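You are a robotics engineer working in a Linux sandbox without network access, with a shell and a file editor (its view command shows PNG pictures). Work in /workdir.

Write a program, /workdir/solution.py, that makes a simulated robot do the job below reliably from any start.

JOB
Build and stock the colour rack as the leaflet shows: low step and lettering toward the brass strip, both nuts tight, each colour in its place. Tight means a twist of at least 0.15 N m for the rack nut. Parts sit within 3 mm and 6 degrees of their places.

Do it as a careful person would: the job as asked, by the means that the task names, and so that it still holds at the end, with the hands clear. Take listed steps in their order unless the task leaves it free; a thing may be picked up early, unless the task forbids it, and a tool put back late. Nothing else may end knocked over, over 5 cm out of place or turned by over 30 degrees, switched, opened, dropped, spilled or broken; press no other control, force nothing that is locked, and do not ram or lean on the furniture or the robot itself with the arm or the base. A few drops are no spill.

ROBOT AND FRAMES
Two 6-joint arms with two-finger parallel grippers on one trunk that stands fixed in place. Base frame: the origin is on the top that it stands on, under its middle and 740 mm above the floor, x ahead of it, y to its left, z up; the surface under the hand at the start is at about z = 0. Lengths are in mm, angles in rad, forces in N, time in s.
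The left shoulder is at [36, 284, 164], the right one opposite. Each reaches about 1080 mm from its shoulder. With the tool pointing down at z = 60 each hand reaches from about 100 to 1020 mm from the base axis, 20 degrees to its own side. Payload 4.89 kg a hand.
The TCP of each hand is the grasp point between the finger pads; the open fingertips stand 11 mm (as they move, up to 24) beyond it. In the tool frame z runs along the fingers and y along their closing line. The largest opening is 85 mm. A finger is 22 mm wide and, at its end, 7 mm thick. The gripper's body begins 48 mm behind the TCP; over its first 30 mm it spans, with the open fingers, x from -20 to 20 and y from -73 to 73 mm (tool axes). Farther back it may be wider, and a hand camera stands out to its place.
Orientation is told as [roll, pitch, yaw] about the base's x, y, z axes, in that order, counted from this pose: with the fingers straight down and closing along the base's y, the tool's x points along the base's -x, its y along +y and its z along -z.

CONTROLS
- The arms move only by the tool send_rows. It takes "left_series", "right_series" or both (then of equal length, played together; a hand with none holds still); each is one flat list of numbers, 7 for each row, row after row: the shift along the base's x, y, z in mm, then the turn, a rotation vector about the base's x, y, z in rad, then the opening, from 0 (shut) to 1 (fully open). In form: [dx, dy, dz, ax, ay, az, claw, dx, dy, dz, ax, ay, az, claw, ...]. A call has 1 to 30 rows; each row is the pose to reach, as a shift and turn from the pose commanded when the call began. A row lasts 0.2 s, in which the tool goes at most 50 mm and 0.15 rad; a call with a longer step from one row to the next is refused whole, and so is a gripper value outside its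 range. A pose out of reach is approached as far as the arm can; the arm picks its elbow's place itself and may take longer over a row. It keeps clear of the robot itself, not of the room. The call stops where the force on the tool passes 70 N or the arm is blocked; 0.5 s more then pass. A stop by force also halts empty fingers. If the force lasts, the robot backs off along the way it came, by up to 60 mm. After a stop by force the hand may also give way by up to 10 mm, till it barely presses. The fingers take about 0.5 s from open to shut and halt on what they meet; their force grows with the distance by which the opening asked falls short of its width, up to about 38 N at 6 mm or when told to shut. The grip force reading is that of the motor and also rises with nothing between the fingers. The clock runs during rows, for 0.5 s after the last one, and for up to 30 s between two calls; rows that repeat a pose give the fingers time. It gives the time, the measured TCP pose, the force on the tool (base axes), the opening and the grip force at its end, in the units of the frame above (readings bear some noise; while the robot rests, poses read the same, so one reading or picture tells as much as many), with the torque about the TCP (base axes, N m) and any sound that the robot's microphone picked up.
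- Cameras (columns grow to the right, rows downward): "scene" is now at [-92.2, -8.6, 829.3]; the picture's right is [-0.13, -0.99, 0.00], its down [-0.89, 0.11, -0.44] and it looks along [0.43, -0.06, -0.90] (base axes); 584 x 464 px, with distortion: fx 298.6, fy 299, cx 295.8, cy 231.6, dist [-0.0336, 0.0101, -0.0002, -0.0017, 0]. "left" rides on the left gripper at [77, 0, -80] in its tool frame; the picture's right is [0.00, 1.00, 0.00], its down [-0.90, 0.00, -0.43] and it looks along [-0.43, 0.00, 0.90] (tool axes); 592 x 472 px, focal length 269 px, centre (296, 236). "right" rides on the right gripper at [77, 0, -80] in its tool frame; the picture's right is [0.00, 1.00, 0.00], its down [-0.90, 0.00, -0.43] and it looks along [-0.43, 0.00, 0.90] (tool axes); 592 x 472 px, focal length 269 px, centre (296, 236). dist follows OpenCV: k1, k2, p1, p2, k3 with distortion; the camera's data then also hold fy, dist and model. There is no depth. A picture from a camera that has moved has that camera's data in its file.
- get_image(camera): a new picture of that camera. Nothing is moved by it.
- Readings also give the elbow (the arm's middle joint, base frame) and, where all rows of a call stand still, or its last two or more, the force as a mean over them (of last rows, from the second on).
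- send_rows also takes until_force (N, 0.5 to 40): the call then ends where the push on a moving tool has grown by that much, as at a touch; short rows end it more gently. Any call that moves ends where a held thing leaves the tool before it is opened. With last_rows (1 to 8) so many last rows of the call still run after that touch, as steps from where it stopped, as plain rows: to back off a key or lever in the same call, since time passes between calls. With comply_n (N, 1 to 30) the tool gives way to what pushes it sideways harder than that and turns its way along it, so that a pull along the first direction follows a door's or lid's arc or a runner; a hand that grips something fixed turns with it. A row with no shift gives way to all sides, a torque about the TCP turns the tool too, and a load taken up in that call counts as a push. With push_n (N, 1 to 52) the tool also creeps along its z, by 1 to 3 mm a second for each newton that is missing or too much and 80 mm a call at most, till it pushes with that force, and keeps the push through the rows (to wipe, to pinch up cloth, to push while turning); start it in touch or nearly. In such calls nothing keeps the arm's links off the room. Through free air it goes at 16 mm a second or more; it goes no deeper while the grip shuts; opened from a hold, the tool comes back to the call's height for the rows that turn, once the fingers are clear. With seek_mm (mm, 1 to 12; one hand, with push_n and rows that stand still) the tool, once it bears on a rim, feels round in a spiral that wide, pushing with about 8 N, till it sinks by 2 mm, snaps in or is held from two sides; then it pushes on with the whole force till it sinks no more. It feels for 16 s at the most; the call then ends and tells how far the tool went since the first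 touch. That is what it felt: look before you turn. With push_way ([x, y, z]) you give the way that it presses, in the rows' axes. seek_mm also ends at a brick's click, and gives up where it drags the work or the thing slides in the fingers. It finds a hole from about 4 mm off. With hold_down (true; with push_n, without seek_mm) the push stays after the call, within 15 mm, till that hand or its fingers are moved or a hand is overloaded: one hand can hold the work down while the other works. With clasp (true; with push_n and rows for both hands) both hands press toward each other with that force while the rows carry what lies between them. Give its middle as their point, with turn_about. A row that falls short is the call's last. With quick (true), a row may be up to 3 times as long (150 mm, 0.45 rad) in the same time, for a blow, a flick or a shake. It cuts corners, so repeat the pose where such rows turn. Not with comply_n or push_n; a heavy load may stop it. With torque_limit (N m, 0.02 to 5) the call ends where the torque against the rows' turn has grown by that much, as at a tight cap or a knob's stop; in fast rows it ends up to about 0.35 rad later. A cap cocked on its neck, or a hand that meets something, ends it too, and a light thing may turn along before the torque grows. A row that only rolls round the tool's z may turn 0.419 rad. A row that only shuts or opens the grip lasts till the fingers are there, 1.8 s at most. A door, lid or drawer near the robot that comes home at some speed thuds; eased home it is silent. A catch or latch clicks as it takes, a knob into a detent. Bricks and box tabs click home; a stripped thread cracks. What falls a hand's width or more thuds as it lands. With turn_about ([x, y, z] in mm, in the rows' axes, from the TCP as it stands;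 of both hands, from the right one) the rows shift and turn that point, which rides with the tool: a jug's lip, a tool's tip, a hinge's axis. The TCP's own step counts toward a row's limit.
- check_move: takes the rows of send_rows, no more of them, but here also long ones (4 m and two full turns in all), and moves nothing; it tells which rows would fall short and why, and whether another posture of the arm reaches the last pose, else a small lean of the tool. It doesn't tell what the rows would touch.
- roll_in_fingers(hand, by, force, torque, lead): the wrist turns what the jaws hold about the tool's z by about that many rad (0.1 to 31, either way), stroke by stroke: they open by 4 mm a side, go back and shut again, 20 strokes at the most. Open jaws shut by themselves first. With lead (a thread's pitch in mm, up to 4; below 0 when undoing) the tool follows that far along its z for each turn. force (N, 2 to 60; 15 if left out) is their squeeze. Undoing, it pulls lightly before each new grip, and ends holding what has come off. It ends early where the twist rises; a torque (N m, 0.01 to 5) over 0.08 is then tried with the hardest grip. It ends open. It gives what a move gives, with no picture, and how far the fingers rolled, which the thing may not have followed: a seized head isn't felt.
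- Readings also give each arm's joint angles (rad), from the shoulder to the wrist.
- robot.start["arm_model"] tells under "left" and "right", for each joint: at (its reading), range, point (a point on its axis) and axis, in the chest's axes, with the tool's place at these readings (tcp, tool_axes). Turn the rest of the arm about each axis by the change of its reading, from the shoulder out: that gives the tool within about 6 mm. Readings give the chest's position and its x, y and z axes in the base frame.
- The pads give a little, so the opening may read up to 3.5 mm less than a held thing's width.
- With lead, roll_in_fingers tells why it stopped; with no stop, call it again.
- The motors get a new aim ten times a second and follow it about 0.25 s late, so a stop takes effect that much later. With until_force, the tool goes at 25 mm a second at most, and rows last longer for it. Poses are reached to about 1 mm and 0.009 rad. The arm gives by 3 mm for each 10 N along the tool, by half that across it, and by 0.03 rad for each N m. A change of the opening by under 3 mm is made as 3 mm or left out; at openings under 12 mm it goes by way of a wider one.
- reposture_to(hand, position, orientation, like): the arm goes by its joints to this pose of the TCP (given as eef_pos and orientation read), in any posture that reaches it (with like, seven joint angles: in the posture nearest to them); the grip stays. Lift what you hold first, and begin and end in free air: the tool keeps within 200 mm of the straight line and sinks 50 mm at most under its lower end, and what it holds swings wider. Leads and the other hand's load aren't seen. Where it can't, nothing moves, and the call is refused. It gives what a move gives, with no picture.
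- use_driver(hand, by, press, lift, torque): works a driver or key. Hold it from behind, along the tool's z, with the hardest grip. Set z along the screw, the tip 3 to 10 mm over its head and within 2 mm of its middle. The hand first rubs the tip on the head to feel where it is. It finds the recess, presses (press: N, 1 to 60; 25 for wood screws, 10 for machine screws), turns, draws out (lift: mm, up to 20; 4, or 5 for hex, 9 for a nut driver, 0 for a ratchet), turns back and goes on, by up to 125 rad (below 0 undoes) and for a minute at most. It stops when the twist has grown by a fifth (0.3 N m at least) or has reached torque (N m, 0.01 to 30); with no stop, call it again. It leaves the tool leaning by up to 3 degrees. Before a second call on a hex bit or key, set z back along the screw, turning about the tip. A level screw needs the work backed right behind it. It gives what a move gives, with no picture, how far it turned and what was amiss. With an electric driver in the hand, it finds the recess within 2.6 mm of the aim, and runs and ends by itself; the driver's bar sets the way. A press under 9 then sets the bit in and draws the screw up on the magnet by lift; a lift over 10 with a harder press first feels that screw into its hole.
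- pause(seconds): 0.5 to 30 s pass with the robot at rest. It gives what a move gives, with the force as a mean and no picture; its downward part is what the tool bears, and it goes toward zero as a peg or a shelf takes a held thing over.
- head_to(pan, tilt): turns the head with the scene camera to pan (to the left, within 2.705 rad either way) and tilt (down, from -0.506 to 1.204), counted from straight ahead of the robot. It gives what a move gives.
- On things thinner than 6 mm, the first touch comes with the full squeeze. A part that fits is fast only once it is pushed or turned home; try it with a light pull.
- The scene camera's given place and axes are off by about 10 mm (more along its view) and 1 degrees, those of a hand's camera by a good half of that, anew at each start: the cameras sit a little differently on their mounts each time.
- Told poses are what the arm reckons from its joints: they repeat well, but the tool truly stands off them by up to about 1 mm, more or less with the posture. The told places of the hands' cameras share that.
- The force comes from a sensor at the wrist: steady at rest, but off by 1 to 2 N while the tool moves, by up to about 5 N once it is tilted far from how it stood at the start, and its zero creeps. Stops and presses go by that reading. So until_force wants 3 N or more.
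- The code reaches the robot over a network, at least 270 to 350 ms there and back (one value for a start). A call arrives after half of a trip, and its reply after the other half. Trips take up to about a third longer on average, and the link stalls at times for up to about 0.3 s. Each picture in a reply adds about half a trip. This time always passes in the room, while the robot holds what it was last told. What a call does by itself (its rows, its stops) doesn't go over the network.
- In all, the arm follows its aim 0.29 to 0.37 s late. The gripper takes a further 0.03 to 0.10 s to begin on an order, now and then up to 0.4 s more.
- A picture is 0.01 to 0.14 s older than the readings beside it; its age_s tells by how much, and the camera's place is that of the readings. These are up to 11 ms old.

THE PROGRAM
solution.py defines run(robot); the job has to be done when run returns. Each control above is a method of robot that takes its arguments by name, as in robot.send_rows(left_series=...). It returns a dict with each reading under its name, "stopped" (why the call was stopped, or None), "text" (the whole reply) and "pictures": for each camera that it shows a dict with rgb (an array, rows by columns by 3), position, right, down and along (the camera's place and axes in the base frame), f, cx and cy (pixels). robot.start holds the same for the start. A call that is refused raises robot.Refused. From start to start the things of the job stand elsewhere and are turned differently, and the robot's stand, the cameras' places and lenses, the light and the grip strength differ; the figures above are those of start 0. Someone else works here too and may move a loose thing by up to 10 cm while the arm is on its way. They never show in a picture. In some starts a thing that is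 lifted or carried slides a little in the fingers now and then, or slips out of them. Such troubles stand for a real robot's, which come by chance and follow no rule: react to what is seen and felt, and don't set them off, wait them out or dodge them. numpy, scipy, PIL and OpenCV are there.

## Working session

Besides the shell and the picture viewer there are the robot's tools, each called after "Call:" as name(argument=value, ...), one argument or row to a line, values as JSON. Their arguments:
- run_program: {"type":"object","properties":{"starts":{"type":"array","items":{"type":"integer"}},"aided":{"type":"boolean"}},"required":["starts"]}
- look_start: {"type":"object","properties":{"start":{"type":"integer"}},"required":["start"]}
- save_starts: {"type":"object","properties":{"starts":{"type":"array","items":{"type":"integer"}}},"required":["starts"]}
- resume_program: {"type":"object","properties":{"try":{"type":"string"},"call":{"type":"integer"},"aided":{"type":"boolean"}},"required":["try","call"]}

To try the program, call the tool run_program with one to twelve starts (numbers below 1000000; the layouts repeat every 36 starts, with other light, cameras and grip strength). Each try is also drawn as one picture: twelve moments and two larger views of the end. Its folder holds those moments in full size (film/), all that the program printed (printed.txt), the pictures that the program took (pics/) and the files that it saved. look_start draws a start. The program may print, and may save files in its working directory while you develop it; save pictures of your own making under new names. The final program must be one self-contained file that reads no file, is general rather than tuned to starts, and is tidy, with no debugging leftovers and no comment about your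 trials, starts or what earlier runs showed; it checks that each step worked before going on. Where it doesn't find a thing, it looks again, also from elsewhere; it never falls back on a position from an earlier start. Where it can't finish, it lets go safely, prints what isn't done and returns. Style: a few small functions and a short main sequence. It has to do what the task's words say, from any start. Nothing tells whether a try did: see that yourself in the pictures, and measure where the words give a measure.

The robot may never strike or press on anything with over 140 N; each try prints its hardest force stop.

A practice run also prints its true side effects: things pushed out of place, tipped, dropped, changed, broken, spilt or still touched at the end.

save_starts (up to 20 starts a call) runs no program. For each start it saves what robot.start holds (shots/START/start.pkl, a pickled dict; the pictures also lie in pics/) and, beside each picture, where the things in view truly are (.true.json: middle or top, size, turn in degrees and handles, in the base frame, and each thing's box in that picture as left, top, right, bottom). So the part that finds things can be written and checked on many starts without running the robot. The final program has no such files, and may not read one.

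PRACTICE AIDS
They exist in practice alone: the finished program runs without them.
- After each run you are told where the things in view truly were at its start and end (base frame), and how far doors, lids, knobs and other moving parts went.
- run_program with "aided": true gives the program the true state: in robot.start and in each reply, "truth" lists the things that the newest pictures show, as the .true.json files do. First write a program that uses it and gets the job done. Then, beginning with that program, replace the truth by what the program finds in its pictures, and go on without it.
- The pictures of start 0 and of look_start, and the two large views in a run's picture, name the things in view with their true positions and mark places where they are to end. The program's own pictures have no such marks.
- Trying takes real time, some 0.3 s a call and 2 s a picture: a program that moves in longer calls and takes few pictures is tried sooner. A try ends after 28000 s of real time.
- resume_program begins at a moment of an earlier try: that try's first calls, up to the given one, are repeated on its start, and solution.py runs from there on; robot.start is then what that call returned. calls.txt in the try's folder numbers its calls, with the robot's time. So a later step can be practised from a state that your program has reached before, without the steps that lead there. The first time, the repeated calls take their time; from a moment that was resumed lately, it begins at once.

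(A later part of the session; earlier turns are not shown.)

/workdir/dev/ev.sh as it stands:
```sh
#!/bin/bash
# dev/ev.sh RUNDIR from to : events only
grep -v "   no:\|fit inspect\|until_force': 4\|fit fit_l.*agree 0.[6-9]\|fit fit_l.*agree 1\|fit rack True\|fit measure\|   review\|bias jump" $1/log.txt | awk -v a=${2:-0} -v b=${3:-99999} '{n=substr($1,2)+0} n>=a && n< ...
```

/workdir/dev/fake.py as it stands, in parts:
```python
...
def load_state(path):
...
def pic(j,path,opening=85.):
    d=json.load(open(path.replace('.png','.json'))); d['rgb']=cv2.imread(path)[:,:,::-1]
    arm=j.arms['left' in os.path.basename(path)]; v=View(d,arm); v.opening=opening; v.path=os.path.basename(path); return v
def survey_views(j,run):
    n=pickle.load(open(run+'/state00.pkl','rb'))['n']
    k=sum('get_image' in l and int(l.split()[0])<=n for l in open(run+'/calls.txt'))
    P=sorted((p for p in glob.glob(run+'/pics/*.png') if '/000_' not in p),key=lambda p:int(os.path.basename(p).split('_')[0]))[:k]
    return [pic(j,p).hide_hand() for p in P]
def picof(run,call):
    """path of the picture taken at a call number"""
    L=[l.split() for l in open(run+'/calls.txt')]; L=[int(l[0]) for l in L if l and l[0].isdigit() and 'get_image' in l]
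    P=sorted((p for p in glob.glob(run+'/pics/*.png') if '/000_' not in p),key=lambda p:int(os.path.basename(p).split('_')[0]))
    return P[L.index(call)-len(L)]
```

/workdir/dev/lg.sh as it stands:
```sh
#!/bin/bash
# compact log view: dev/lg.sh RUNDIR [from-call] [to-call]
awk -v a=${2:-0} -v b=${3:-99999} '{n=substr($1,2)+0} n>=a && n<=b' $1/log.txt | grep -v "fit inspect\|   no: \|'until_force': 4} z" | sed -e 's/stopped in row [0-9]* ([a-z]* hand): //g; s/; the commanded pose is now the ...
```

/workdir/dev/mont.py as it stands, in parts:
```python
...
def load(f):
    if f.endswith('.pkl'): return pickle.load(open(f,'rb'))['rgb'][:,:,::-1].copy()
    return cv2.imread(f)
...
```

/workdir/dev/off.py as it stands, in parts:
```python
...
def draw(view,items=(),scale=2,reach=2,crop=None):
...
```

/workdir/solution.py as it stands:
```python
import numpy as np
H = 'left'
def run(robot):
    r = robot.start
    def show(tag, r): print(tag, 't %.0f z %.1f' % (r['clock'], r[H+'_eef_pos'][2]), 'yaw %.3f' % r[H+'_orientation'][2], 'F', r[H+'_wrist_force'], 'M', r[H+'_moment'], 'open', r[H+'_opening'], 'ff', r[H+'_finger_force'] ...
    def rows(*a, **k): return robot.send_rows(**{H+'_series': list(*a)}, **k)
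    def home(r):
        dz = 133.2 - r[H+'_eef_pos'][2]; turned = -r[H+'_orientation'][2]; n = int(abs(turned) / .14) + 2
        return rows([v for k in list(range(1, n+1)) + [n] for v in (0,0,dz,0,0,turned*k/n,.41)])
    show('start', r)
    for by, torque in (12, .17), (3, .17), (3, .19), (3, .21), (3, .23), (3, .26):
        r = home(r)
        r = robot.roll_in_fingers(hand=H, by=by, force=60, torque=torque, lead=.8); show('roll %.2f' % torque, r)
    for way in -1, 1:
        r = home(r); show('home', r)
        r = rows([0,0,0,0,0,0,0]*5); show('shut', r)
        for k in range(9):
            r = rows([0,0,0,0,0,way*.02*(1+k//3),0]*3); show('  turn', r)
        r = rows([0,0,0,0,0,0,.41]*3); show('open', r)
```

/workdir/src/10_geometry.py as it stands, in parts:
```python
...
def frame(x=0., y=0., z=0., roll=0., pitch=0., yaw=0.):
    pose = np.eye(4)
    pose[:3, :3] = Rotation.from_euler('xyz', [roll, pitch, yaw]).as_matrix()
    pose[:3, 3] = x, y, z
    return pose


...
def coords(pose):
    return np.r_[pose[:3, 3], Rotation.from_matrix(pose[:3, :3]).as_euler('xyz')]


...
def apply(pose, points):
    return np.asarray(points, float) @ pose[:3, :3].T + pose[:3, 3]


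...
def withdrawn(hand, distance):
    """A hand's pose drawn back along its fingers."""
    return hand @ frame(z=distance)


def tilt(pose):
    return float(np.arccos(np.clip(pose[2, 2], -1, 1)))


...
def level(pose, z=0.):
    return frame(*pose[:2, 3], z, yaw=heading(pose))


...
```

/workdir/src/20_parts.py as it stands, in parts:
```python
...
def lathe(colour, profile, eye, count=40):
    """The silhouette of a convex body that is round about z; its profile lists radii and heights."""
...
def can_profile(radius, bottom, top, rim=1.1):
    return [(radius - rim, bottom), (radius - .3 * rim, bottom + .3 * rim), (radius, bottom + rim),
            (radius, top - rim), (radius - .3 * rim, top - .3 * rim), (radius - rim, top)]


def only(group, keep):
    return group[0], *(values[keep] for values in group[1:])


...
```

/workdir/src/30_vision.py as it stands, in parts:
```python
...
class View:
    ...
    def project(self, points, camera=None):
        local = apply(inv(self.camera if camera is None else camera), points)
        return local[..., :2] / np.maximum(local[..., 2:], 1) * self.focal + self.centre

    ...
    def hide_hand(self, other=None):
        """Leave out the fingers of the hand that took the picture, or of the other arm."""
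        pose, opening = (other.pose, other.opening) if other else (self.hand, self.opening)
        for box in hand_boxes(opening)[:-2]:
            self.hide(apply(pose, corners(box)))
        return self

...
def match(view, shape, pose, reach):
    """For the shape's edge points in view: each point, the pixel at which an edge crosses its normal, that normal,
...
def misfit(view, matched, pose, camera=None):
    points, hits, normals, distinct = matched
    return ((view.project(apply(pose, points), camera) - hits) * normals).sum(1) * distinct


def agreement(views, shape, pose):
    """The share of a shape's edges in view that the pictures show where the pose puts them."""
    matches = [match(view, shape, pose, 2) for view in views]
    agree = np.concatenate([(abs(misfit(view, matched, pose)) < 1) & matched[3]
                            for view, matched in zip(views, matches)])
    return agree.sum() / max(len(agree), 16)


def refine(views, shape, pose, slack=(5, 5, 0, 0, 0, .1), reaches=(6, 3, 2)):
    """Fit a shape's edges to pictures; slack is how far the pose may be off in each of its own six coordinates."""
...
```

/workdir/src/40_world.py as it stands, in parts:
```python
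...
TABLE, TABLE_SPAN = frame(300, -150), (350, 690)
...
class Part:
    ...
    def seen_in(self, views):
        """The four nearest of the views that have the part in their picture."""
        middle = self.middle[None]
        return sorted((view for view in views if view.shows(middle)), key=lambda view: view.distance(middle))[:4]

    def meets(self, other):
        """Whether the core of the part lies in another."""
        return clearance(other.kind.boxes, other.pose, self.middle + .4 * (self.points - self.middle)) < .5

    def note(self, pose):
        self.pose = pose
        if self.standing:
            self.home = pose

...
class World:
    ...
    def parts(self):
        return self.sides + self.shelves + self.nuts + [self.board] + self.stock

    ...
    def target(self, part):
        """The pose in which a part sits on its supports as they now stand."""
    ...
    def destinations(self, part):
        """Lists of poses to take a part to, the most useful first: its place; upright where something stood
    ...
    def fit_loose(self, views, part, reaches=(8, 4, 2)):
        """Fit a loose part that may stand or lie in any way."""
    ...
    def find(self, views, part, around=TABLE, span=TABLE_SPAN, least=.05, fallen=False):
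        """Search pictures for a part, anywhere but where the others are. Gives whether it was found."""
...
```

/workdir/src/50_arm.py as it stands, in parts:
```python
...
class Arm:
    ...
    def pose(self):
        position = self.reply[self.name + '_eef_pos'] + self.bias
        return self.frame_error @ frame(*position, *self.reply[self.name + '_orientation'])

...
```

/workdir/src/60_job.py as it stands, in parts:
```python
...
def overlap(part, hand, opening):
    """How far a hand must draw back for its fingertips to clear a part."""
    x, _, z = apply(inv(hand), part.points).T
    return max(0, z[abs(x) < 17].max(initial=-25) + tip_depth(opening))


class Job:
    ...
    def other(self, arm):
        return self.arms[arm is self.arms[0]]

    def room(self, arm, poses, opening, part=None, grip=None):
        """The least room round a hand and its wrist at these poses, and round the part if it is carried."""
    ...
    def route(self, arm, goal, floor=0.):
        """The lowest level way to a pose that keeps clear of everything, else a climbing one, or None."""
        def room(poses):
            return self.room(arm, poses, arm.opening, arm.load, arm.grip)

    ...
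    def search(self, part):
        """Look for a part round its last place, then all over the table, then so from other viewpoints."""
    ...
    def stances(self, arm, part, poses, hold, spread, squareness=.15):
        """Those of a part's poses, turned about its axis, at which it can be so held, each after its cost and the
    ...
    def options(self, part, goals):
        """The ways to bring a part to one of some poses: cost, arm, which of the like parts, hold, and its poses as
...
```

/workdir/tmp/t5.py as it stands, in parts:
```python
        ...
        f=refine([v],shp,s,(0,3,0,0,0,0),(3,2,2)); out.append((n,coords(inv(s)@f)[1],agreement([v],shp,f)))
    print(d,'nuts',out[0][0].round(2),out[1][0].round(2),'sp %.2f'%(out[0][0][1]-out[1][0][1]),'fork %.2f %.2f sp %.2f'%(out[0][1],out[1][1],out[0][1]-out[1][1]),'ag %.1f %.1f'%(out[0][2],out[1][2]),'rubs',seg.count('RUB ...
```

```bash
cd /workdir && cat > tmp/t6.py <<'E'
exec(open('dev/fake.py').read())
j=load_state('runs/038_start15/state12.pkl'); w=j.world; p=w.parts[12]
for a in j.arms: a.aim=a.parking
w.spots.append(level(p.pose))
for xy,yaw in (((260.4,-85.5),0),((465,252.6),QUARTER),((465,252.6),-QUARTER),((260.4,-85.5),QUARTER),((260.4,-85.5),-QUARTER)):
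    p.pose=frame(*xy,15,pitch=-QUARTER,yaw=yaw)@frame(z=-21); print('==',xy,yaw,'lid toward',p.pose[:3,2].round())
    for arm in j.arms:
        for k,h in enumerate(p.kind.holds):
            T=j.stances(arm,p,[p.pose],h,SPREAD)
            if T:
                G=list(w.destinations(p)); print(arm.name,k,'lean %.2f'%tilt(h.pose),'takings',[(round(c,1),round(tilt(q@h.pose),2)) for c,q in T], 'placings',[(len(g),len(j.stances(arm,p,g,h,RELEASE))) for g in G[:2]])
E
time python3 tmp/t6.py
```

```text
== (260.4, -85.5) 0 lid toward [-1.  0.  0.]
right 5 lean 0.65 takings [(np.float64(5.0), 0.92)] placings [(1, 2), (24, 194)]
right 6 lean 0.92 takings [(2.3, 0.65)] placings [(1, 3), (24, 144)]
right 7 lean 1.57 takings [(np.float64(1.0), 0.0), (np.float64(2.0), 0.39), (np.float64(2.5), 0.39)] placings [(1, 0), (24, 0)]
right 8 lean 1.57 takings [(0.1, 0.0), (1.3, 0.39), (np.float64(1.5), 0.39)] placings [(1, 0), (24, 0)]
right 11 lean 1.57 takings [(0.4, 0.0), (1.6, 0.39), (np.float64(1.8), 0.39), (np.float64(3.2), 0.79), (np.float64(3.6), 0.79)] placings [(1, 0), (24, 0)]
right 12 lean 1.57 takings [(np.float64(0.7), 0.0), (np.float64(1.8), 0.39), (np.float64(2.1), 0.39), (np.float64(3.6), 0.79), (np.float64(3.7), 0.79)] placings [(1, 0), (24, 0)]
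left 5 lean 0.65 takings [(np.float64(4.8), 0.92)] placings [(1, 2), (24, 195)]
left 6 lean 0.92 takings [(2.3, 0.65)] placings [(1, 2), (24, 145)]
left 7 lean 1.57 takings [(np.float64(0.8), 0.0), (np.float64(1.9), 0.39), (np.float64(2.1), 0.39)] placings [(1, 0), (24, 0)]
left 8 lean 1.57 takings [(np.float64(0.1), 0.0), (1.3, 0.39), (np.float64(1.5), 0.39)] placings [(1, 0), (24, 0)]
left 11 lean 1.57 takings [(np.float64(1.0), 0.0), (np.float64(2.0), 0.39), (np.float64(2.2), 0.39), (np.float64(3.5), 0.79), (np.float64(3.6), 0.79)] placings [(1, 0), (24, 0)]
left 12 lean 1.57 takings [(np.float64(0.5), 0.0), (1.6, 0.39), (np.float64(1.8), 0.39), (np.float64(3.3), 0.79), (np.float64(3.5), 0.79)] placings [(1, 0), (24, 0)]
== (465, 252.6) 1.5707963267948966 lid toward [-0. -1.  0.]
right 7 lean 1.57 takings [(np.float64(0.8), 0.0), (np.float64(2.1), 0.39), (np.float64(3.2), 0.39)] placings [(1, 0), (24, 0)]
right 8 lean 1.57 takings [(np.float64(0.7), 0.0), (np.float64(1.8), 0.39), (np.float64(3.2), 0.39)] placings [(1, 0), (24, 0)]
right 11 lean 1.57 takings [(np.float64(1.0), 0.0), (np.float64(2.0), 0.39), (np.float64(2.6), 0.39), (np.float64(3.2), 0.79)] placings [(1, 0), (24, 0)]
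right 12 lean 1.57 takings [(np.float64(0.5), 0.0), (np.float64(1.6), 0.39), (np.float64(2.1), 0.39), (np.float64(2.8), 0.79)] placings [(1, 0), (24, 0)]
left 6 lean 0.92 takings [(np.float64(2.3), 0.65)] placings [(1, 2), (24, 145)]
left 7 lean 1.57 takings [(0.3, 0.0), (1.5, 0.39), (2.6, 0.39)] placings [(1, 0), (24, 0)]
left 8 lean 1.57 takings [(0.3, 0.0), (1.5, 0.39), (2.6, 0.39)] placings [(1, 0), (24, 0)]
left 9 lean 2.49 takings [(3.1, 0.92)] placings [(1, 0), (24, 0)]
left 10 lean 2.22 takings [(2.3, 0.65)] placings [(1, 0), (24, 0)]
left 11 lean 1.57 takings [(np.float64(3.9), 0.79)] placings [(1, 0), (24, 0)]
left 12 lean 1.57 takings [(0.1, 0.0), (1.3, 0.39), (1.3, 0.39), (np.float64(3.0), 0.79)] placings [(1, 0), (24, 0)]
== (465, 252.6) -1.5707963267948966 lid toward [-0.  1.  0.]
right 7 lean 1.57 takings [(np.float64(0.7), 0.0), (np.float64(1.8), 0.39), (np.float64(2.3), 0.39)] placings [(1, 0), (24, 0)]
right 8 lean 1.57 takings [(np.float64(0.8), 0.0), (np.float64(2.1), 0.39), (np.float64(2.4), 0.39)] placings [(1, 0), (24, 0)]
right 11 lean 1.57 takings [(np.float64(0.5), 0.0), (np.float64(1.6), 0.39), (np.float64(2.1), 0.39), (np.float64(2.8), 0.79)] placings [(1, 0), (24, 0)]
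right 12 lean 1.57 takings [(np.float64(1.0), 0.0), (np.float64(2.0), 0.39), (np.float64(2.6), 0.39), (np.float64(3.2), 0.79)] placings [(1, 0), (24, 0)]
left 5 lean 0.65 takings [(3.1, 0.92)] placings [(1, 2), (24, 195)]
left 6 lean 0.92 takings [(2.3, 0.65)] placings [(1, 2), (24, 145)]
left 7 lean 1.57 takings [(0.3, 0.0), (1.5, 0.39), (1.6, 0.39)] placings [(1, 0), (24, 0)]
left 8 lean 1.57 takings [(0.3, 0.0), (1.5, 0.39), (1.6, 0.39)] placings [(1, 0), (24, 0)]
left 10 lean 2.22 takings [(np.float64(2.3), 0.65)] placings [(1, 0), (24, 0)]
left 11 lean 1.57 takings [(0.1, 0.0), (1.3, 0.39), (1.3, 0.39), (np.float64(3.0), 0.79)] placings [(1, 0), (24, 0)]
left 12 lean 1.57 takings [(np.float64(3.9), 0.79)] placings [(1, 0), (24, 0)]
== (260.4, -85.5) 1.5707963267948966 lid toward [-0. -1.  0.]
right 5 lean 0.65 takings [(np.float64(4.1), 0.92)] placings [(1, 2), (24, 194)]
right 6 lean 0.92 takings [(np.float64(3.0), 0.65)] placings [(1, 3), (24, 144)]
right 7 lean 1.57 takings [(np.float64(0.6), 0.0), (np.float64(2.0), 0.39)] placings [(1, 0), (24, 0)]
right 8 lean 1.57 takings [(0.4, 0.0), (1.5, 0.39)] placings [(1, 0), (24, 0)]
right 9 lean 2.49 takings [(np.float64(4.0), 0.92)] placings [(1, 0), (24, 0)]
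right 10 lean 2.22 takings [(np.float64(3.0), 0.65)] placings [(1, 0), (24, 0)]
right 11 lean 1.57 takings [(np.float64(1.0), 0.0), (np.float64(2.0), 0.39), (np.float64(4.2), 0.79)] placings [(1, 0), (24, 0)]
right 12 lean 1.57 takings [(0.1, 0.0), (1.3, 0.39), (1.4, 0.39), (np.float64(3.7), 0.79)] placings [(1, 0), (24, 0)]
left 5 lean 0.65 takings [(np.float64(3.7), 0.92)] placings [(1, 2), (24, 195)]
left 6 lean 0.92 takings [(np.float64(3.1), 0.65)] placings [(1, 2), (24, 145)]
left 7 lean 1.57 takings [(np.float64(0.4), 0.0), (np.float64(1.5), 0.39)] placings [(1, 0), (24, 0)]
left 8 lean 1.57 takings [(np.float64(0.9), 0.0), (np.float64(2.2), 0.39)] placings [(1, 0), (24, 0)]
left 9 lean 2.49 takings [(np.float64(4.6), 0.92)] placings [(1, 0), (24, 0)]
left 10 lean 2.22 takings [(2.5, 0.65)] placings [(1, 0), (24, 0)]
left 11 lean 1.57 takings [(np.float64(0.8), 0.0), (np.float64(1.8), 0.39), (np.float64(4.0), 0.79)] placings [(1, 0), (24, 0)]
left 12 lean 1.57 takings [(np.float64(0.1), 0.0), (1.3, 0.39), (np.float64(1.4), 0.39), (np.float64(3.6), 0.79)] placings [(1, 0), (24, 0)]
== (260.4, -85.5) -1.5707963267948966 lid toward [-0.  1.  0.]
right 5 lean 0.65 takings [(np.float64(4.0), 0.92)] placings [(1, 2), (24, 194)]
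right 6 lean 0.92 takings [(np.float64(3.0), 0.65)] placings [(1, 3), (24, 144)]
right 7 lean 1.57 takings [(0.4, 0.0), (1.5, 0.39)] placings [(1, 0), (24, 0)]
right 8 lean 1.57 takings [(np.float64(0.7), 0.0), (np.float64(2.0), 0.39)] placings [(1, 0), (24, 0)]
right 9 lean 2.49 takings [(np.float64(4.1), 0.92)] placings [(1, 0), (24, 0)]
right 10 lean 2.22 takings [(np.float64(3.0), 0.65)] placings [(1, 0), (24, 0)]
right 11 lean 1.57 takings [(0.1, 0.0), (1.3, 0.39), (1.4, 0.39), (np.float64(3.7), 0.79)] placings [(1, 0), (24, 0)]
right 12 lean 1.57 takings [(np.float64(1.0), 0.0), (np.float64(2.0), 0.39), (np.float64(4.2), 0.79)] placings [(1, 0), (24, 0)]
left 5 lean 0.65 takings [(np.float64(4.6), 0.92)] placings [(1, 2), (24, 195)]
left 6 lean 0.92 takings [(2.5, 0.65)] placings [(1, 2), (24, 145)]
left 7 lean 1.57 takings [(np.float64(0.9), 0.0), (np.float64(2.2), 0.39)] placings [(1, 0), (24, 0)]
left 8 lean 1.57 takings [(0.4, 0.0), (1.5, 0.39)] placings [(1, 0), (24, 0)]
left 9 lean 2.49 takings [(np.float64(3.7), 0.92)] placings [(1, 0), (24, 0)]
left 10 lean 2.22 takings [(np.float64(3.1), 0.65)] placings [(1, 0), (24, 0)]
left 11 lean 1.57 takings [(np.float64(0.1), 0.0), (1.3, 0.39), (np.float64(1.4), 0.39), (np.float64(3.6), 0.79)] placings [(1, 0), (24, 0)]
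left 12 lean 1.57 takings [(np.float64(0.8), 0.0), (np.float64(1.8), 0.39), (np.float64(4.0), 0.79)] placings [(1, 0), (24, 0)]
real	2m33.052s
user	2m21.787s
sys	0m10.600s
```

```bash
cd /workdir && cat > tmp/t6.py <<'E'
exec(open('dev/fake.py').read())
j=load_state('runs/038_start15/state12.pkl'); w=j.world; p=w.parts[12]
for a in j.arms: a.aim=a.parking
w.spots.append(level(p.pose))
for xy,yaw in (((465,252.6),QUARTER),((465,252.6),-QUARTER),((260.4,-85.5),QUARTER)):
    p.pose=frame(*xy,15,pitch=-QUARTER,yaw=yaw)@frame(z=-21); print('==',xy,yaw,'lid toward',p.pose[:3,2].round())
    for c,arm,loose,hold,start,goal in sorted(j.options(p,[w.target(p)]),key=lambda o:o[0]):
        grasp=start@hold.pose; over=withdrawn(grasp,overlap(p,grasp,10)+80); arm.reply=dict(arm.reply); arm.reply[arm.name+'_opening']=85
        print('%.1f'%c,arm.name,coords(grasp),'room over',j.room(arm,[over],85),'route',j.route(arm,over) is not None)
E
time python3 tmp/t6.py; W=200 dev/lg.sh runs/038_start15 2>/dev/null | head -5; awk '{n=substr($1,2)+0} n>=586 && n<=596' runs/038_start15/log.txt | cut -c1-200
```

```text
== (465, 252.6) 1.5707963267948966 lid toward [-0. -1.  0.]
9.4 left [465.    232.356  29.28    0.     -0.65    1.571] room over 3.321960676888091 route True
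9.8 left [465.    232.356  29.28    0.     -0.65    1.571] room over 3.321960676888091 route True
== (465, 252.6) -1.5707963267948966 lid toward [-0.  1.  0.]
6.5 left [465.    275.314  25.856   0.      0.921   1.571] room over 28.0 route True
6.6 left [465.    275.314  25.856   0.      0.921   1.571] room over 28.0 route True
9.4 left [465.    272.844  29.28   -0.     -0.65   -1.571] room over 28.0 route True
9.8 left [465.    272.844  29.28   -0.     -0.65   -1.571] room over 28.0 route True
== (260.4, -85.5) 1.5707963267948966 lid toward [-0. -1.  0.]
7.1 left [ 260.4   -108.214   25.856   -0.       0.921   -1.571] room over 28.0 route True
7.2 left [ 260.4   -108.214   25.856   -0.       0.921   -1.571] room over 28.0 route True
7.5 right [ 260.4   -108.214   25.856   -0.       0.921   -1.571] room over 0.0 route False
7.6 right [ 260.4   -108.214   25.856   -0.       0.921   -1.571] room over 0.0 route False
9.4 right [ 260.4   -105.744   29.28     0.      -0.65     1.571] room over 28.0 route True
10.2 right [ 260.4   -105.744   29.28     0.      -0.65     1.571] room over 28.0 route True
10.2 left [ 260.4   -105.744   29.28     0.      -0.65     1.571] room over 28.0 route True
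10.5 left [ 260.4   -105.744   29.28     0.      -0.65     1.571] room over 28.0 route True
[72 133s] survey plinth(410,-116) side(354,158) side(248,136) shelf(345,-476) shelf(436,-387) shelf(353,-313) nut(294,237) nut(219,176) back(620,-392) red(282,12) orange(464,251) green(138,43) blue(58
[72 133s] ==== part 0 side
[75 157s] plan left hand [269.23 129.69 80.7 0. 0. -0.3 ] w 6 goal [433.47 -1.54 81.97 0. 0. 0.03]
[76 157s] fit fit_level side left agree 0.52 [-6.3 1.37 0. ] [ 0. 0. -2.]
[78 159s] fit fit_level side left agree 0.49 [ 1.17 -0.18 0. ] [ 0. 0. -7.]
[587 1696s]    fit fit_loose black jar left agree 0.91 [-1.35  0.09  0.05] [49. -3.  0.]
[587 1696s]    fit fit_level black jar left agree 0.81 [-0.16  0.04 -0.  ] [0. 0. 8.]
[590 1708s]  LOOKED black jar [464.91 252.64  15.  ] tilt 90 truth (587, [465.0, 253.0, 15.0], -90.0, 90)
[594 1750s]  plan left hand [472.91 252.7   32.94   0.    -0.     0.01] w 30 goal [268.65 -85.5   32.94  -0.     0.     0.02]
[595 1750s]    fit fit_level black jar left agree 0.90 [ 0.34  0.01 -0.  ] [0. 0. 8.]
real	0m8.377s
user	0m7.793s
sys	0m0.767s
```

```bash
cd /workdir
W=170 dev/ev.sh runs/038_start16 60 200 | head -14; python3 - <<'E'
import glob,re,collections,numpy as np
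D=collections.defaultdict(list)
for f in glob.glob('runs/038_start*/log.txt'):
    L=open(f).read().split('\n'); pend=[]
    for l in L:
        if ' plan ' in l: pend=[]
        m=re.search(r'fit fit_level (.*) (left|right) agree ([\d.]+)',l)
        if m: pend.append((m[1],float(m[3])))
        if 'picked' in l:
            for i,(k,a) in enumerate(pend): D[k.split()[-1] if k.split()[0] not in('beige','silver','black','gold') else k,i].append(a)
            pend=[]
for k in sorted(D): print(k,len(D[k]),np.sort(D[k])[:5],np.median(D[k]))
E
```

```text
[72 128s] survey plinth(425,-71) side(364,177) side(351,128) shelf(392,-510) shelf(393,-435) shelf(253,-337) nut(260,419) nut(433,265) back(591,-326) red(367,386) orange(
[72 128s] ==== part 0 side
[75 151s] plan left hand [385.5 172.62 80.7 0. 0. -0.25] w 6 goal [447.28 43.82 83.07 0. 0. 0.04]
[81 161s] picked, opening 6.0 F [0.1, -0.1, -0.3]
[93 192s] fit fit_held side right agree 0.90 [0.21 0. 0.2 ] [-0. 4. -0.]
[95 197s] lower: True calls 2 [ 0.27 -0.05 0.27] F [0.3, 0.5, 0.7]
[101 206s] seated [ 0.24 0.46 0. 0. 0. -0.08]
[101 206s] ==== part 1 side
[109 238s] plan right hand [330.7 133.96 80.7 0. 0. 2.88] w 6 goal [ 455.05 -184.07 82.82 0. 0. 0.03]
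[110 238s] fit fit_level side right agree 0.50 [-5.32 0.04 -0. ] [ 0. 0. 31.]
[112 240s] fit fit_level side right agree 0.30 [ 0.16 -0.33 0. ] [ 0. 0. -11.]
[112 240s] !! pick it is not where it was seen
[129 283s] find side True (array([351.76, 127.47, 61.5 ]), 'tilt 0.00')
[132 296s] LOOKED side [351.76 127.47 61.5 ] tilt 0 truth (129, [352.0, 127.0, 62.0], -104.0, 0)
('beige jar', 0) 11 [0.97 0.97 0.97 1.   1.  ] 1.0
('beige jar', 1) 11 [0.95 0.97 0.97 0.97 0.97] 1.0
('beige jar', 2) 11 [0.84 0.89 0.92 0.97 0.97] 1.0
('black jar', 0) 22 [0.65 0.7  0.72 0.8  0.85] 0.95
('black jar', 1) 22 [0.57 0.65 0.7  0.7  0.7 ] 0.875
('black jar', 2) 22 [0.55 0.6  0.6  0.68 0.69] 0.8500000000000001
('board', 0) 12 [0.8  0.83 0.83 0.85 0.86] 0.865
('board', 1) 12 [0.68 0.72 0.73 0.75 0.77] 0.77
('bottle', 0) 40 [0.85 0.87 0.87 0.89 0.89] 0.98
('bottle', 1) 40 [0.9  0.92 0.92 0.92 0.94] 0.98
('bottle', 2) 40 [0.82 0.83 0.83 0.84 0.87] 0.98
('gold pot', 0) 10 [0.82 0.82 0.85 0.85 0.85] 0.85
('gold pot', 1) 10 [0.85 0.85 0.85 0.88 0.88] 0.89
('gold pot', 2) 10 [0.86 0.89 0.9  0.9  0.9 ] 0.9
('jar', 0) 20 [0.88 0.88 0.9  0.93 0.93] 1.0
('jar', 1) 20 [0.95 0.95 0.95 0.95 0.95] 1.0
('jar', 2) 20 [0.75 0.95 0.97 0.97 1.  ] 1.0
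('nut', 0) 24 [0.77 0.77 0.79 0.79 0.79] 0.84
('nut', 1) 24 [0.9  0.91 0.93 0.95 0.95] 0.965
('nut', 2) 24 [0.84 0.88 0.88 0.93 0.93] 0.95
('pot', 0) 20 [0.55 0.68 0.75 0.75 0.8 ] 0.85
('pot', 1) 20 [0.75 0.75 0.75 0.78 0.82] 0.915
('pot', 2) 20 [0.72 0.79 0.82 0.85 0.85] 0.92
('shelf', 0) 44 [0.54 0.69 0.82 0.85 0.89] 0.97
('shelf', 1) 44 [0.51 0.67 0.68 0.68 0.69] 0.88
('shelf', 2) 44 [0.5  0.51 0.55 0.55 0.61] 0.83
('side', 0) 24 [0.8  0.85 0.87 0.9  0.91] 0.94
('side', 1) 24 [0.62 0.78 0.8  0.8  0.8 ] 0.855
('silver pot', 0) 10 [0.7  0.72 0.72 0.78 0.8 ] 0.81
('silver pot', 1) 10 [0.55 0.78 0.78 0.8  0.8 ] 0.8
('silver pot', 2) 10 [0.51 0.59 0.62 0.68 0.74] 0.74
```

```bash
cd /workdir && cat > tmp/t7.py <<'E'
exec(open('dev/fake.py').read())
import json
for s in (15,16):
    run=f'runs/038_start{s}'; j=load_state(run+'/state00.pkl'); w=j.world; V=survey_views(j,run)
    print(s,[coords(p.pose)[[0,1,5]] for p in w.sides], [(t['centre'],t['yaw']) for t in pickle.load(open(sorted(glob.glob(run+'/truth*.pkl'))[0],'rb')) if 'side' in t['name']])
    for p in w.parts: p.pose=p.home=None
    part=w.sides[0]
    for pose,score in Map(V,frame(*TABLE[:2,3],0),TABLE_SPAN,4.).search(SIDE.probes,SIDE.turns,8):
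        part.note(pose); near=part.seen_in(V); a=w.fit_loose(near,part) if near else 0
        print('  ',coords(pose)[[0,1,5]],'%.2f'%score,'agree %.2f'%a,coords(part.pose)[[0,1,5]],len(near))
E
python3 tmp/t7.py
```

```text
15 [array([354.854, 158.1  ,  -0.304]), array([248.19 , 136.13 ,  -0.297])] [([355.0, 158.0, 62.0], -107.0), ([339.0, 109.0, 62.0], -107.0)]
   [358.    156.     -0.322] 0.55 agree 0.85 [355.114 158.067  -0.304] 4
   [338.    108.     -0.322] 0.44 agree 0.79 [339.832 109.14   -0.301] 4
   [426.    144.     -1.882] 0.28 agree 0.11 [426.956 144.821  -1.901] 4
   [394.    160.     -1.282] 0.26 agree 0.25 [394.181 160.936  -1.328] 4
   [330.    164.     -0.322] 0.25 agree 0.24 [335.004 164.09   -0.311] 4
   [310.    120.      0.458] 0.24 agree 0.16 [313.641 118.26    0.451] 4
   [422.    172.     -1.582] 0.24 agree 0.16 [421.113 173.407  -1.594] 4
   [286.     48.      1.178] 0.23 agree 0.13 [289.924  46.033   1.203] 4
16 [array([364.163, 177.963,  -0.245]), array([351.973, 128.338,   2.883])] [([364.0, 178.0, 62.0], -104.0), ([352.0, 127.0, 62.0], -104.0)]
   [370.    180.     -0.202] 0.59 agree 0.73 [364.163 177.963  -0.245] 4
   [350.    124.     -0.262] 0.44 agree 0.73 [351.782 128.501  -0.245] 4
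   [418.    184.     -1.462] 0.29 agree 0.30 [417.948 185.649  -1.468] 4
   [366.    152.      0.158] 0.27 agree 0.43 [362.327 165.126  -0.045] 4
   [322.    136.      0.458] 0.26 agree 0.15 [324.562 136.44    0.505] 4
   [342.    184.     -0.262] 0.25 agree 0.19 [343.68  183.249  -0.259] 4
   [434.    160.     -1.762] 0.25 agree 0.24 [439.862 171.55   -1.785] 4
   [446.    200.     -2.362] 0.24 agree 0.12 [440.07  194.444  -2.214] 4
```

```bash
cd /workdir && cat > tmp/t7.py <<'E'
exec(open('dev/fake.py').read())
for s in (15,16):
    run=f'runs/038_start{s}'; j=load_state(run+'/state00.pkl'); w=j.world; V=survey_views(j,run); print(len(V))
    for p in w.parts: p.pose=p.home=None
    for part in w.sides: print(w.find(V,part),coords(part.pose)[[0,1,5]])
    part.pose=part.home=None
    for pose,score in Map(V,frame(*TABLE[:2,3],0),TABLE_SPAN,4.).search(SIDE.probes,SIDE.turns,8):
        part.note(pose); near=part.seen_in(V); a=w.fit_loose(near,part) if near else 0
        print('  ',coords(pose)[[0,1,5]],'%.2f'%score,'agree %.2f'%a,coords(part.pose)[[0,1,5]],len(near),part.meets(w.sides[0]))
E
python3 tmp/t7.py; diff <(sed -n '/def find(/,/def review/p' runs/038_start15/solution.py) <(sed -n '/def find(/,/def review/p' src/40_world.py); head -3 runs/038_start15/log.txt | cut -c1-200
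```

```text
22
True [355.114 158.067  -0.304]
True [339.832 109.14   -0.301]
   [358.    156.     -0.322] 0.55 agree 0.90 [355.356 159.164  -0.318] 4 True
   [338.    108.     -0.322] 0.44 agree 0.79 [339.832 109.14   -0.301] 4 False
   [426.    144.     -1.882] 0.28 agree 0.12 [425.455 145.454  -1.88 ] 4 True
   [394.    160.     -1.282] 0.26 agree 0.32 [398.628 161.889  -1.385] 4 True
   [330.    164.     -0.322] 0.25 agree 0.16 [330.824 161.859  -0.311] 4 True
   [310.    120.      0.458] 0.24 agree 0.19 [313.495 118.16    0.446] 4 False
   [422.    172.     -1.582] 0.24 agree 0.13 [421.672 173.112  -1.603] 4 True
   [286.     48.      1.178] 0.23 agree 0.13 [289.924  46.033   1.203] 4 False
22
True [364.163 177.963  -0.245]
True [351.782 128.501  -0.245]
   [370.    180.     -0.202] 0.59 agree 0.76 [364.192 177.953  -0.241] 4 True
   [350.    124.     -0.262] 0.44 agree 0.73 [351.782 128.501  -0.245] 4 False
   [418.    184.     -1.462] 0.29 agree 0.31 [412.551 185.461  -1.398] 4 True
   [366.    152.      0.158] 0.27 agree 0.46 [362.63  147.908   0.175] 4 False
   [322.    136.      0.458] 0.26 agree 0.15 [324.546 136.412   0.498] 4 False
   [342.    184.     -0.262] 0.25 agree 0.11 [343.323 180.294  -0.251] 4 True
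   [434.    160.     -1.762] 0.25 agree 0.29 [441.854 171.137  -1.811] 4 True
   [446.    200.     -2.362] 0.24 agree 0.12 [451.597 203.853  -2.441] 4 False
[72 133s] survey plinth(410,-116) side(354,158) side(248,136) shelf(345,-476) shelf(436,-387) shelf(353,-313) nut(294,237) nut(219,176) back(620,-392) red(282,12) orange(464,251) green(138,43) blue(58
[72 133s] ==== part 0 side
[75 157s]  plan left hand [269.23 129.69  80.7    0.     0.    -0.3 ] w 6 goal [433.47  -1.54  81.97   0.     0.     0.03]
```

```bash
cd /workdir && cat > tmp/t7.py <<'E'
exec(open('dev/fake.py').read())
for s in (15,16):
    run=f'runs/038_start{s}'; j=load_state(run+'/state00.pkl'); w=j.world; V=survey_views(j,run); print([v.path for v in V])
    k=[i for i,v in enumerate(V) if v.arm.name=='left'][0]; V=V[1:k]+V[k+1:]
    for p in w.parts: p.pose=p.home=None
    for part in w.sides: print(w.find(V,part),coords(part.pose)[[0,1,5]])
    part.pose=part.home=None
    for pose,score in Map(V,frame(*TABLE[:2,3],0),TABLE_SPAN,4.).search(SIDE.probes,SIDE.turns,8):
        part.note(pose); near=part.seen_in(V); a=w.fit_loose(near,part) if near else 0
        print('  ',coords(pose)[[0,1,5]],'%.2f'%score,'agree %.2f'%a,coords(part.pose)[[0,1,5]],len(near),part.meets(w.sides[0]))
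E
python3 tmp/t7.py
```

```text
['008_right.png', '012_right.png', '016_right.png', '019_right.png', '023_right.png', '026_right.png', '031_right.png', '034_right.png', '038_right.png', '041_right.png', '045_right.png', '049_right.png', '058_left.png', '062_left.png', '065_left.png', '069_left.png', '073_left.png', '076_left.png', '080_left.png', '084_left.png', '087_left.png', '091_left.png']
True [354.854 158.099  -0.304]
True [248.19  136.13   -0.297]
   [354.    160.     -0.262] 0.54 agree 0.85 [354.058 158.012  -0.3  ] 4 True
   [330.    108.      2.798] 0.44 agree 0.19 [327.734 112.691   2.851] 4 False
   [290.     48.      1.178] 0.34 agree 0.20 [287.253  44.376   1.253] 4 False
   [242.    140.     -0.322] 0.33 agree 0.30 [248.19  136.13   -0.297] 4 False
   [322.    180.     -2.422] 0.33 agree 0.21 [329.13  176.401  -2.519] 3 True
   [386.     88.      2.738] 0.32 agree 0.23 [384.471  95.128   2.829] 4 False
   [342.     48.      2.018] 0.30 agree 0.02 [339.86   47.09    1.972] 4 False
   [430.    156.     -1.762] 0.28 agree 0.13 [433.92  157.06   -1.805] 4 True
['008_right.png', '012_right.png', '015_right.png', '019_right.png', '023_right.png', '026_right.png', '030_right.png', '034_right.png', '038_right.png', '041_right.png', '045_right.png', '049_right.png', '058_left.png', '062_left.png', '065_left.png', '069_left.png', '073_left.png', '076_left.png', '080_left.png', '084_left.png', '087_left.png', '091_left.png']
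True [364.163 177.963  -0.245]
True [351.972 128.33    2.883]
   [370.    180.     -0.202] 0.57 agree 0.76 [364.192 177.953  -0.241] 4 True
   [346.    128.      2.918] 0.44 agree 0.29 [351.972 128.33    2.883] 4 False
   [398.    160.     -2.782] 0.33 agree 0.09 [396.    156.641  -2.852] 4 True
   [250.    152.     -0.262] 0.30 agree 0.27 [253.492 150.011  -0.24 ] 4 False
   [434.    184.     -1.702] 0.30 agree 0.35 [437.828 185.54   -1.718] 4 True
   [374.     76.      2.258] 0.30 agree 0.04 [373.423  75.378   2.284] 4 False
   [330.    156.     -1.942] 0.28 agree 0.07 [328.838 149.666  -1.934] 4 False
   [306.     64.      1.358] 0.27 agree 0.01 [305.799  64.542   1.364] 4 False
```

```bash
cd /workdir && grep -h "review\|find " runs/038_start17/log.txt | cut -c1-140 | head -30; echo; grep -h "review\|find " runs/038_start19/log.txt | cut -c1-140 | head -30;  echo; W=170 dev/ev.sh runs/038_start18 150 430 | grep -v "RUB" | head -60
```

```text
[324 520s]    review teal pot 0.29
[324 520s] find teal pot True (array([ 327.99, -139.9 ,   53.94]), 'tilt 0.00')
[324 520s] find shelf True (array([ 277.55, -425.19,    5.5 ]), 'tilt 0.00')
[417 630s] find shelf True (array([ 288.12, -484.9 ,    5.5 ]), 'tilt 3.14')
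[457 715s] find shelf True (array([ 289.73, -483.93,    5.5 ]), 'tilt 3.14')
[896 1903s] find teal pot True (array([ 127.01, -181.02,   13.  ]), 'tilt 1.57')
[937 2025s] find teal pot True (array([ 130.  , -181.26,   13.  ]), 'tilt 0.00')

[190 388s] find shelf True (array([ 379.28, -306.21,    5.5 ]), 'tilt 0.00')
[303 1064s]    review silver pot 0.48
[303 1064s] find nut True (array([449.2 , 148.47, 112.14]), 'tilt 0.20')
[387 2099s]    review silver pot 0.39
[387 2099s] find silver pot True (array([218.47,  79.5 ,  20.55]), 'tilt 1.00')
[387 2099s] find nut True (array([442.61, -79.79, 112.71]), 'tilt 0.24')
[775 3054s] find silver pot True (array([217.09,  81.66,  13.  ]), 'tilt 0.00')

[154 318s] picked, opening 44.1 F [0.4, 0.2, 0.3]
[162 331s] fit fit_held shelf right agree 0.97 [-1.04 -0.04 0.16] [0. 6. 0.]
[172 348s] lower: True calls 2 [0.38 0.12 1.41] F [0.3, 0.1, 0.6]
[178 358s] seated [0.3 0.82 0. 0. 0. 0.47]
[178 358s] ==== part 3 shelf
[181 368s] plan right hand [ 360.88 -532.56 24.09 0. 0. 0.06] w 44 goal [ 400.9 -159.75 89.28 0. 0. -1.49]
[188 376s] picked, opening 44.1 F [0.6, 0.0, 0.0]
[195 387s] send_rows {} z 263.1 F [0.1, -0.3, 0.4] open 35.3 row 5 the held thing left the tool {'heard': 'thud'} 
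[195 387s] !! travel the right hand did not arrive: row 5 the held thing left the tool
[207 406s] find shelf True (array([ 509.12, -217.76, 21.5 ]), 'tilt 0.25')
[216 426s] fit fit_loose shelf right agree 0.51 [ 0.03 -0.26 -0.22] [-4. 2. 4.]
[216 426s] fit fit_level shelf right agree 0.51 [0. 0.02 0. ] [-0. 0. 0.]
[219 439s] LOOKED shelf [ 509.12 -217.49 21.26] tilt 14 truth (216, [418.0, -187.0, 45.0], -19.0, 14)
[223 453s] plan right hand [ 473.59 -203.27 51.25 -0.1 -0.02 -0.3 ] w 44 goal [ 404.32 -203.7 91.29 0. -0.25 1.65]
[224 453s] fit fit_level shelf right agree 0.54 [ 0.26 -0.24 0. ] [-0. 0. -1.]
[226 455s] fit fit_level shelf right agree 0.51 [ 0.12 -0.05 0. ] [0. 0. 1.]
[229 458s] fit fit_level shelf right agree 0.55 [-0.04 -0.25 -0. ] [-0. 0. -1.]
[230 460s] picked, opening 44.1 F [0.3, -0.3, 0.7]
[232 464s] !! travel the right hand has no free way
[233 467s] !! travel the right hand has no free way
[245 488s] find shelf True (array([ 462.75, -200.91, 33.1 ]), 'tilt 0.25')
[257 520s] LOOKED shelf [ 462.88 -201.12 32.82] tilt 14 truth (254, [418.0, -186.0, 45.0], -19.0, 14)
[261 534s] plan right hand [ 464.25 -199.45 53.72 -0.1 -0.02 -0.3 ] w 44 goal [ 401.08 -163.83 91.29 0. -0.25 1.65]
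[268 542s] picked, opening 44.1 F [1.0, 0.4, 0.4]
[270 546s] !! travel the right hand has no free way
[271 549s] !! travel the right hand has no free way
[283 570s] find shelf True (array([ 416.41, -184.74, 44.58]), 'tilt 0.25')
[295 601s] LOOKED shelf [ 416.47 -185.05 44.26] tilt 14 truth (292, [418.0, -186.0, 45.0], -19.0, 14)
[299 617s] plan right hand [ 421.08 -184.71 62.27 -0.1 0.23 -0.33] w 44 goal [ 400.76 -159.81 89.26 0. 0. -1.49]
[306 624s] picked, opening 44.1 F [0.0, 0.0, 0.3]
[315 638s] fit fit_held shelf right agree 0.95 [-0.91 -0.09 -2.58] [-0. 3. -0.]
[315 638s] HELD 0.95 [-0.91 -0.09 -2.58 -0. 0. -0. ]
[325 654s] lower: True calls 2 [-0.16 0.54 1.24] F [-0.4, -0.2, 0.6]
[331 664s] seated [ 0.66 0.64 0. 0. 0. -0.24]
[331 664s] ==== part 4 shelf
[380 706s] plan right hand [ 271.89 -429.84 26.11 -0. 0.25 0.09] w 44 goal [ 447.95 -159.91 119.1 0. 0.25 -1.49]
[387 714s] picked, opening 44.1 F [0.1, 0.3, -0.1]
[396 728s] fit fit_held shelf right agree 0.95 [-1.07 -0.08 0.96] [ 0. -23. -0.]
[399 736s] lower: True calls 2 [0.39 0.18 1.34] F [0.7, 0.1, 1.0]
[405 745s] seated [ 0.47 -0.02 0. 0. 0. 0.17]
[405 745s] ==== part 5 nut
[408 755s] plan right hand [315.96 286.44 27.94 0. 0. 0. ] w 22.6 goal [438.02 -42.32 132.4 0. 0. 0.08]
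[415 762s] picked, opening 22.4 F [0.7, 0.0, 0.9]
[420 770s] fit fit_held nut right agree 0.97 [-0.28 -0.05 -0.15] [-0. 0. -0.]
[422 775s] lower: True calls 2 [0.35 0.21 4.86] F [0.1, -0.7, 0.8]
[424 837s] roll_in_fingers  z 135.6 F [0.3, -0.1, 0.7] open 34.6 {'fingers rolled': 17.977, 'strokes': 7} fingers rolled: 17.977 | strokes: 7
[425 896s] roll_in_fingers  z 133.0 F [0.2, -0.3, 0.2] open 34.6 {'fingers rolled': 15.708, 'strokes': 6} fingers rolled: 15.708 | strokes: 6
[426 930s] roll_in_fingers  z 132.6 F [0.1, -0.3, 0.6] open 34.6 the twist at the wrist rose to the torque asked for {'fingers rolled': 3.997, 'strokes': 4} fingers rolle
[429 933s] seated [-0.21 0.14 -0. 0. 0. 0. ]
[429 933s] ==== part 6 nut
[429 933s] !! plan it is out of reach
```

```bash
cd /workdir && W=170 dev/ev.sh runs/038_start14 348 400 | head -20; ls runs/038_start14/f03[6-9]*; cat dev/crop.py; python3 - <<'E'
exec(open('dev/fake.py').read())
run='runs/038_start14'; j=load_state(run+'/state05.pkl')
calls=[int(l.split()[0]) for l in open(run+'/calls.txt') if 'get_image' in l and 360<int(l.split()[0])<400]; print(calls)
ims=[]
for c in calls[-3:]:
    v=pic(j,picof(run,c)); p=v.project(np.array([435.7,123.7,10.5])).round().astype(int); im=cv2.imread(picof(run,c))
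    ims.append(cv2.resize(im[p[1]-32:p[1]+32,p[0]-32:p[0]+32],None,fx=7,fy=7,interpolation=cv2.INTER_CUBIC)[::-1,::-1])
cv2.imwrite('tmp/m.png',np.hstack(ims))
E
```

```text
[348 509s] seated [-0.35 -0.62 0. 0. 0. 0.4 ]
[348 509s] ==== part 5 nut
[351 520s] plan right hand [436.61 109.14 27.94 0. 0. 0. ] w 22.6 goal [404.17 2.66 133.79 0. 0. 0.03]
[358 528s] picked, opening 22.8 F [-0.2, 1.5, 1.7]
[360 532s] send_rows {} z 59.7 F [0.0, 1.5, 1.2] open 11.6 row 4 the held thing left the tool {} 
[360 532s] !! lift the right hand did not arrive: row 4 the held thing left the tool
[377 574s] find nut True (array([435.69, 123.27, 10.38]), 'tilt 1.09')
[386 594s] fit fit_loose nut left agree 0.58 [-0.02 0.16 0.42] [61. 52. 0.]
[386 594s] fit fit_level nut left agree 0.59 [-0.02 0.01 0. ] [0. 0. 2.]
[389 606s] LOOKED nut [435.7 123.69 10.56] tilt 59 truth None
[389 606s] !! plan it is out of reach
[399 627s] find nut True (array([435.83, 122.92, 10.25]), 'tilt 1.11')
runs/038_start14/f0386_fit_level_nut.jpg
runs/038_start14/f0386_fit_loose_nut.jpg
"""crop trace overlays round their dots: crop.py files... -> tmp/m.png"""
import cv2,sys,numpy as np
ims=[]
for f in sys.argv[1:]:
    im=cv2.imread(f); b,g,r=[im[...,k].astype(int) for k in range(3)]
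    s=cv2.medianBlur(im,9).astype(int); d=im.astype(int)-s
    m=((d[...,1]-(d[...,0]+d[...,2])/2>55)|(d[...,2]-(d[...,0]+d[...,1])/2>55))
    ys,xs=np.nonzero(m)
    if len(xs)<3: ys,xs=np.array([400,600]),np.array([500,700])
    cy,cx=int(np.median(ys)),int(np.median(xs)); r=int(max(np.percentile(abs(xs-cx),80)*1.9,np.percentile(abs(ys-cy),80)*1.9,60))
    c=cv2.resize(cv2.getRectSubPix(im,(2*r,2*r),(cx,cy)),(330,330)); cv2.putText(c,f.split('start')[-1][:24],(2,12),0,.4,(0,255,255)); ims.append(c)
while len(ims)%4: ims.append(np.zeros((330,330,3),np.uint8))
cv2.imwrite('tmp/m.png',np.vstack([np.hstack(ims[i:i+4]) for i in range(0,len(ims),4)]))
[371, 374, 377, 380, 383, 386, 393, 396, 399]
```

View /workdir/tmp/m.png

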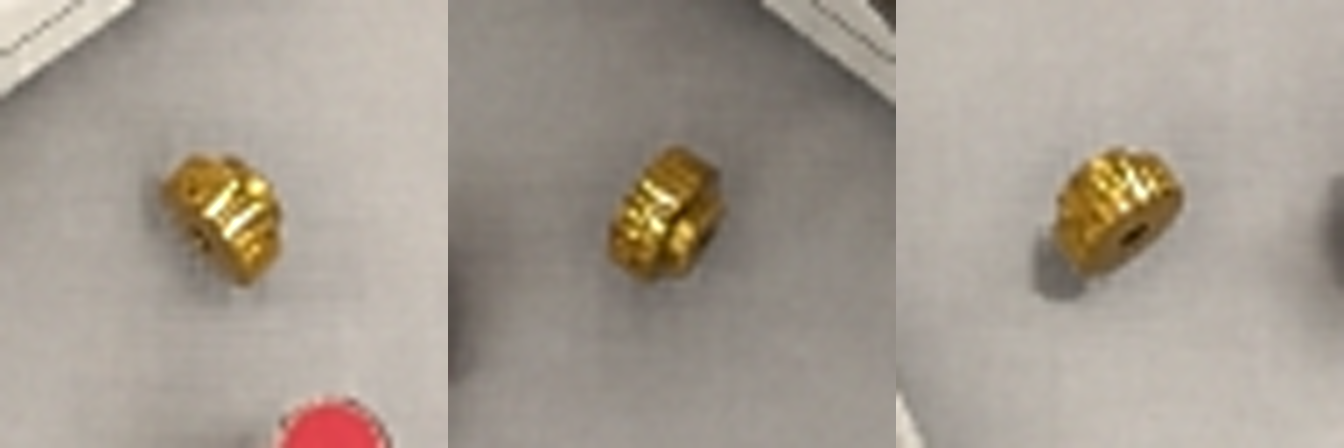

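```bash
cd /workdir && cat > tmp/t8.py <<'E'
exec(open('dev/fake.py').read())
run='runs/038_start14'; j=load_state(run+'/state05.pkl')
V=[pic(j,picof(run,c)).hide_hand() for c in (380,383,386)]
def mk(rc,zc,zt,r):
    def shape(eye):
        disc=lathe('brass',can_profile(r,zc,zt,.2),eye); collar=lathe('brass',can_profile(rc,0,zc+.5,.2),eye)
        return disc,collar
    def edges(eye):
        disc,collar=shape(eye)
        def behind(g,other):
            rays=lambda p:(p-eye)/np.linalg.norm(p-eye,axis=1,keepdims=True)
            ax=np.linalg.svd([np.array([0,0,6.])-eye])[2]
            fl=lambda p:np.float32(1000*(p-eye)@ax[1:].T/((p-eye)@ax[0])[:,None])
            o=fl(other[1]); return np.array([cv2.pointPolygonTest(o,tuple(map(float,q)),True)>-1 for q in fl(g[1])])
        return [only(g,~b) for g,b in ((disc,behind(disc,collar)),(collar,behind(collar,disc))) if (~b).any()]
    return edges
best=None
for yaw in np.arange(0,6.28,.5):
    P=frame(435.7,123.7,11.2,pitch=QUARTER,yaw=yaw)@frame(z=-6.5); s=mk(7,4.1,13.1,11.1)
    P=refine(V,s,P,(5,5,5,.3,.3,0),(8,4,2)); a=agreement(V,s,P)
    if best is None or a>best[0]: best=a,P
P=best[1]; print(best[0],apply(P,(0,0,6.5)),np.degrees(tilt(P)))
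for rc in (6,6.5,7,7.5,8):
  for zc in (3,4.1,5):
    s=mk(rc,zc,13.1,11.1); Q=refine(V,s,P,(2,2,2,.1,.1,0),(3,2,2)); e=np.concatenate([misfit(v,match(v,s,Q,2),Q) for v in V]); print(rc,zc,'%.2f %.2f'%(agreement(V,s,Q),np.abs(e).mean()),apply(Q,(0,0,6.5)),'%.0f'%np.degrees(tilt(Q)))
s=mk(7,4.1,13.1,11.1)
ims=[cv2.resize(draw(v,[(s,P)],scale=6,crop=12),(420,420)) for v in V]; cv2.imwrite('tmp/m.png',np.hstack(ims))
E
python3 tmp/t8.py
```

```text
0.9863945578231292 [435.111 122.406  11.737] 91.33445169636124
6 3 0.85 0.47 [435.038 122.174  11.882] 91
6 4.1 0.96 0.37 [435.082 122.184  11.941] 91
6 5 0.92 0.39 [435.097 122.139  12.047] 90
6.5 3 0.88 0.41 [435.051 122.284  11.805] 91
6.5 4.1 0.98 0.30 [435.092 122.291  11.843] 91
6.5 5 0.94 0.36 [435.106 122.245  11.926] 90
7 3 0.89 0.42 [435.029 122.408  11.708] 92
7 4.1 0.99 0.30 [435.103 122.407  11.748] 91
7 5 0.95 0.36 [435.057 122.332  11.72 ] 91
7.5 3 0.90 0.48 [434.981 122.511  11.542] 92
7.5 4.1 1.00 0.36 [435.126 122.547  11.676] 92
7.5 5 0.94 0.41 [435.018 122.399  11.472] 92
8 3 0.81 0.56 [434.895 122.822  11.957] 94
8 4.1 0.88 0.49 [435.106 122.832  12.049] 94
8 5 0.81 0.53 [435.152 122.416  11.175] 93
```

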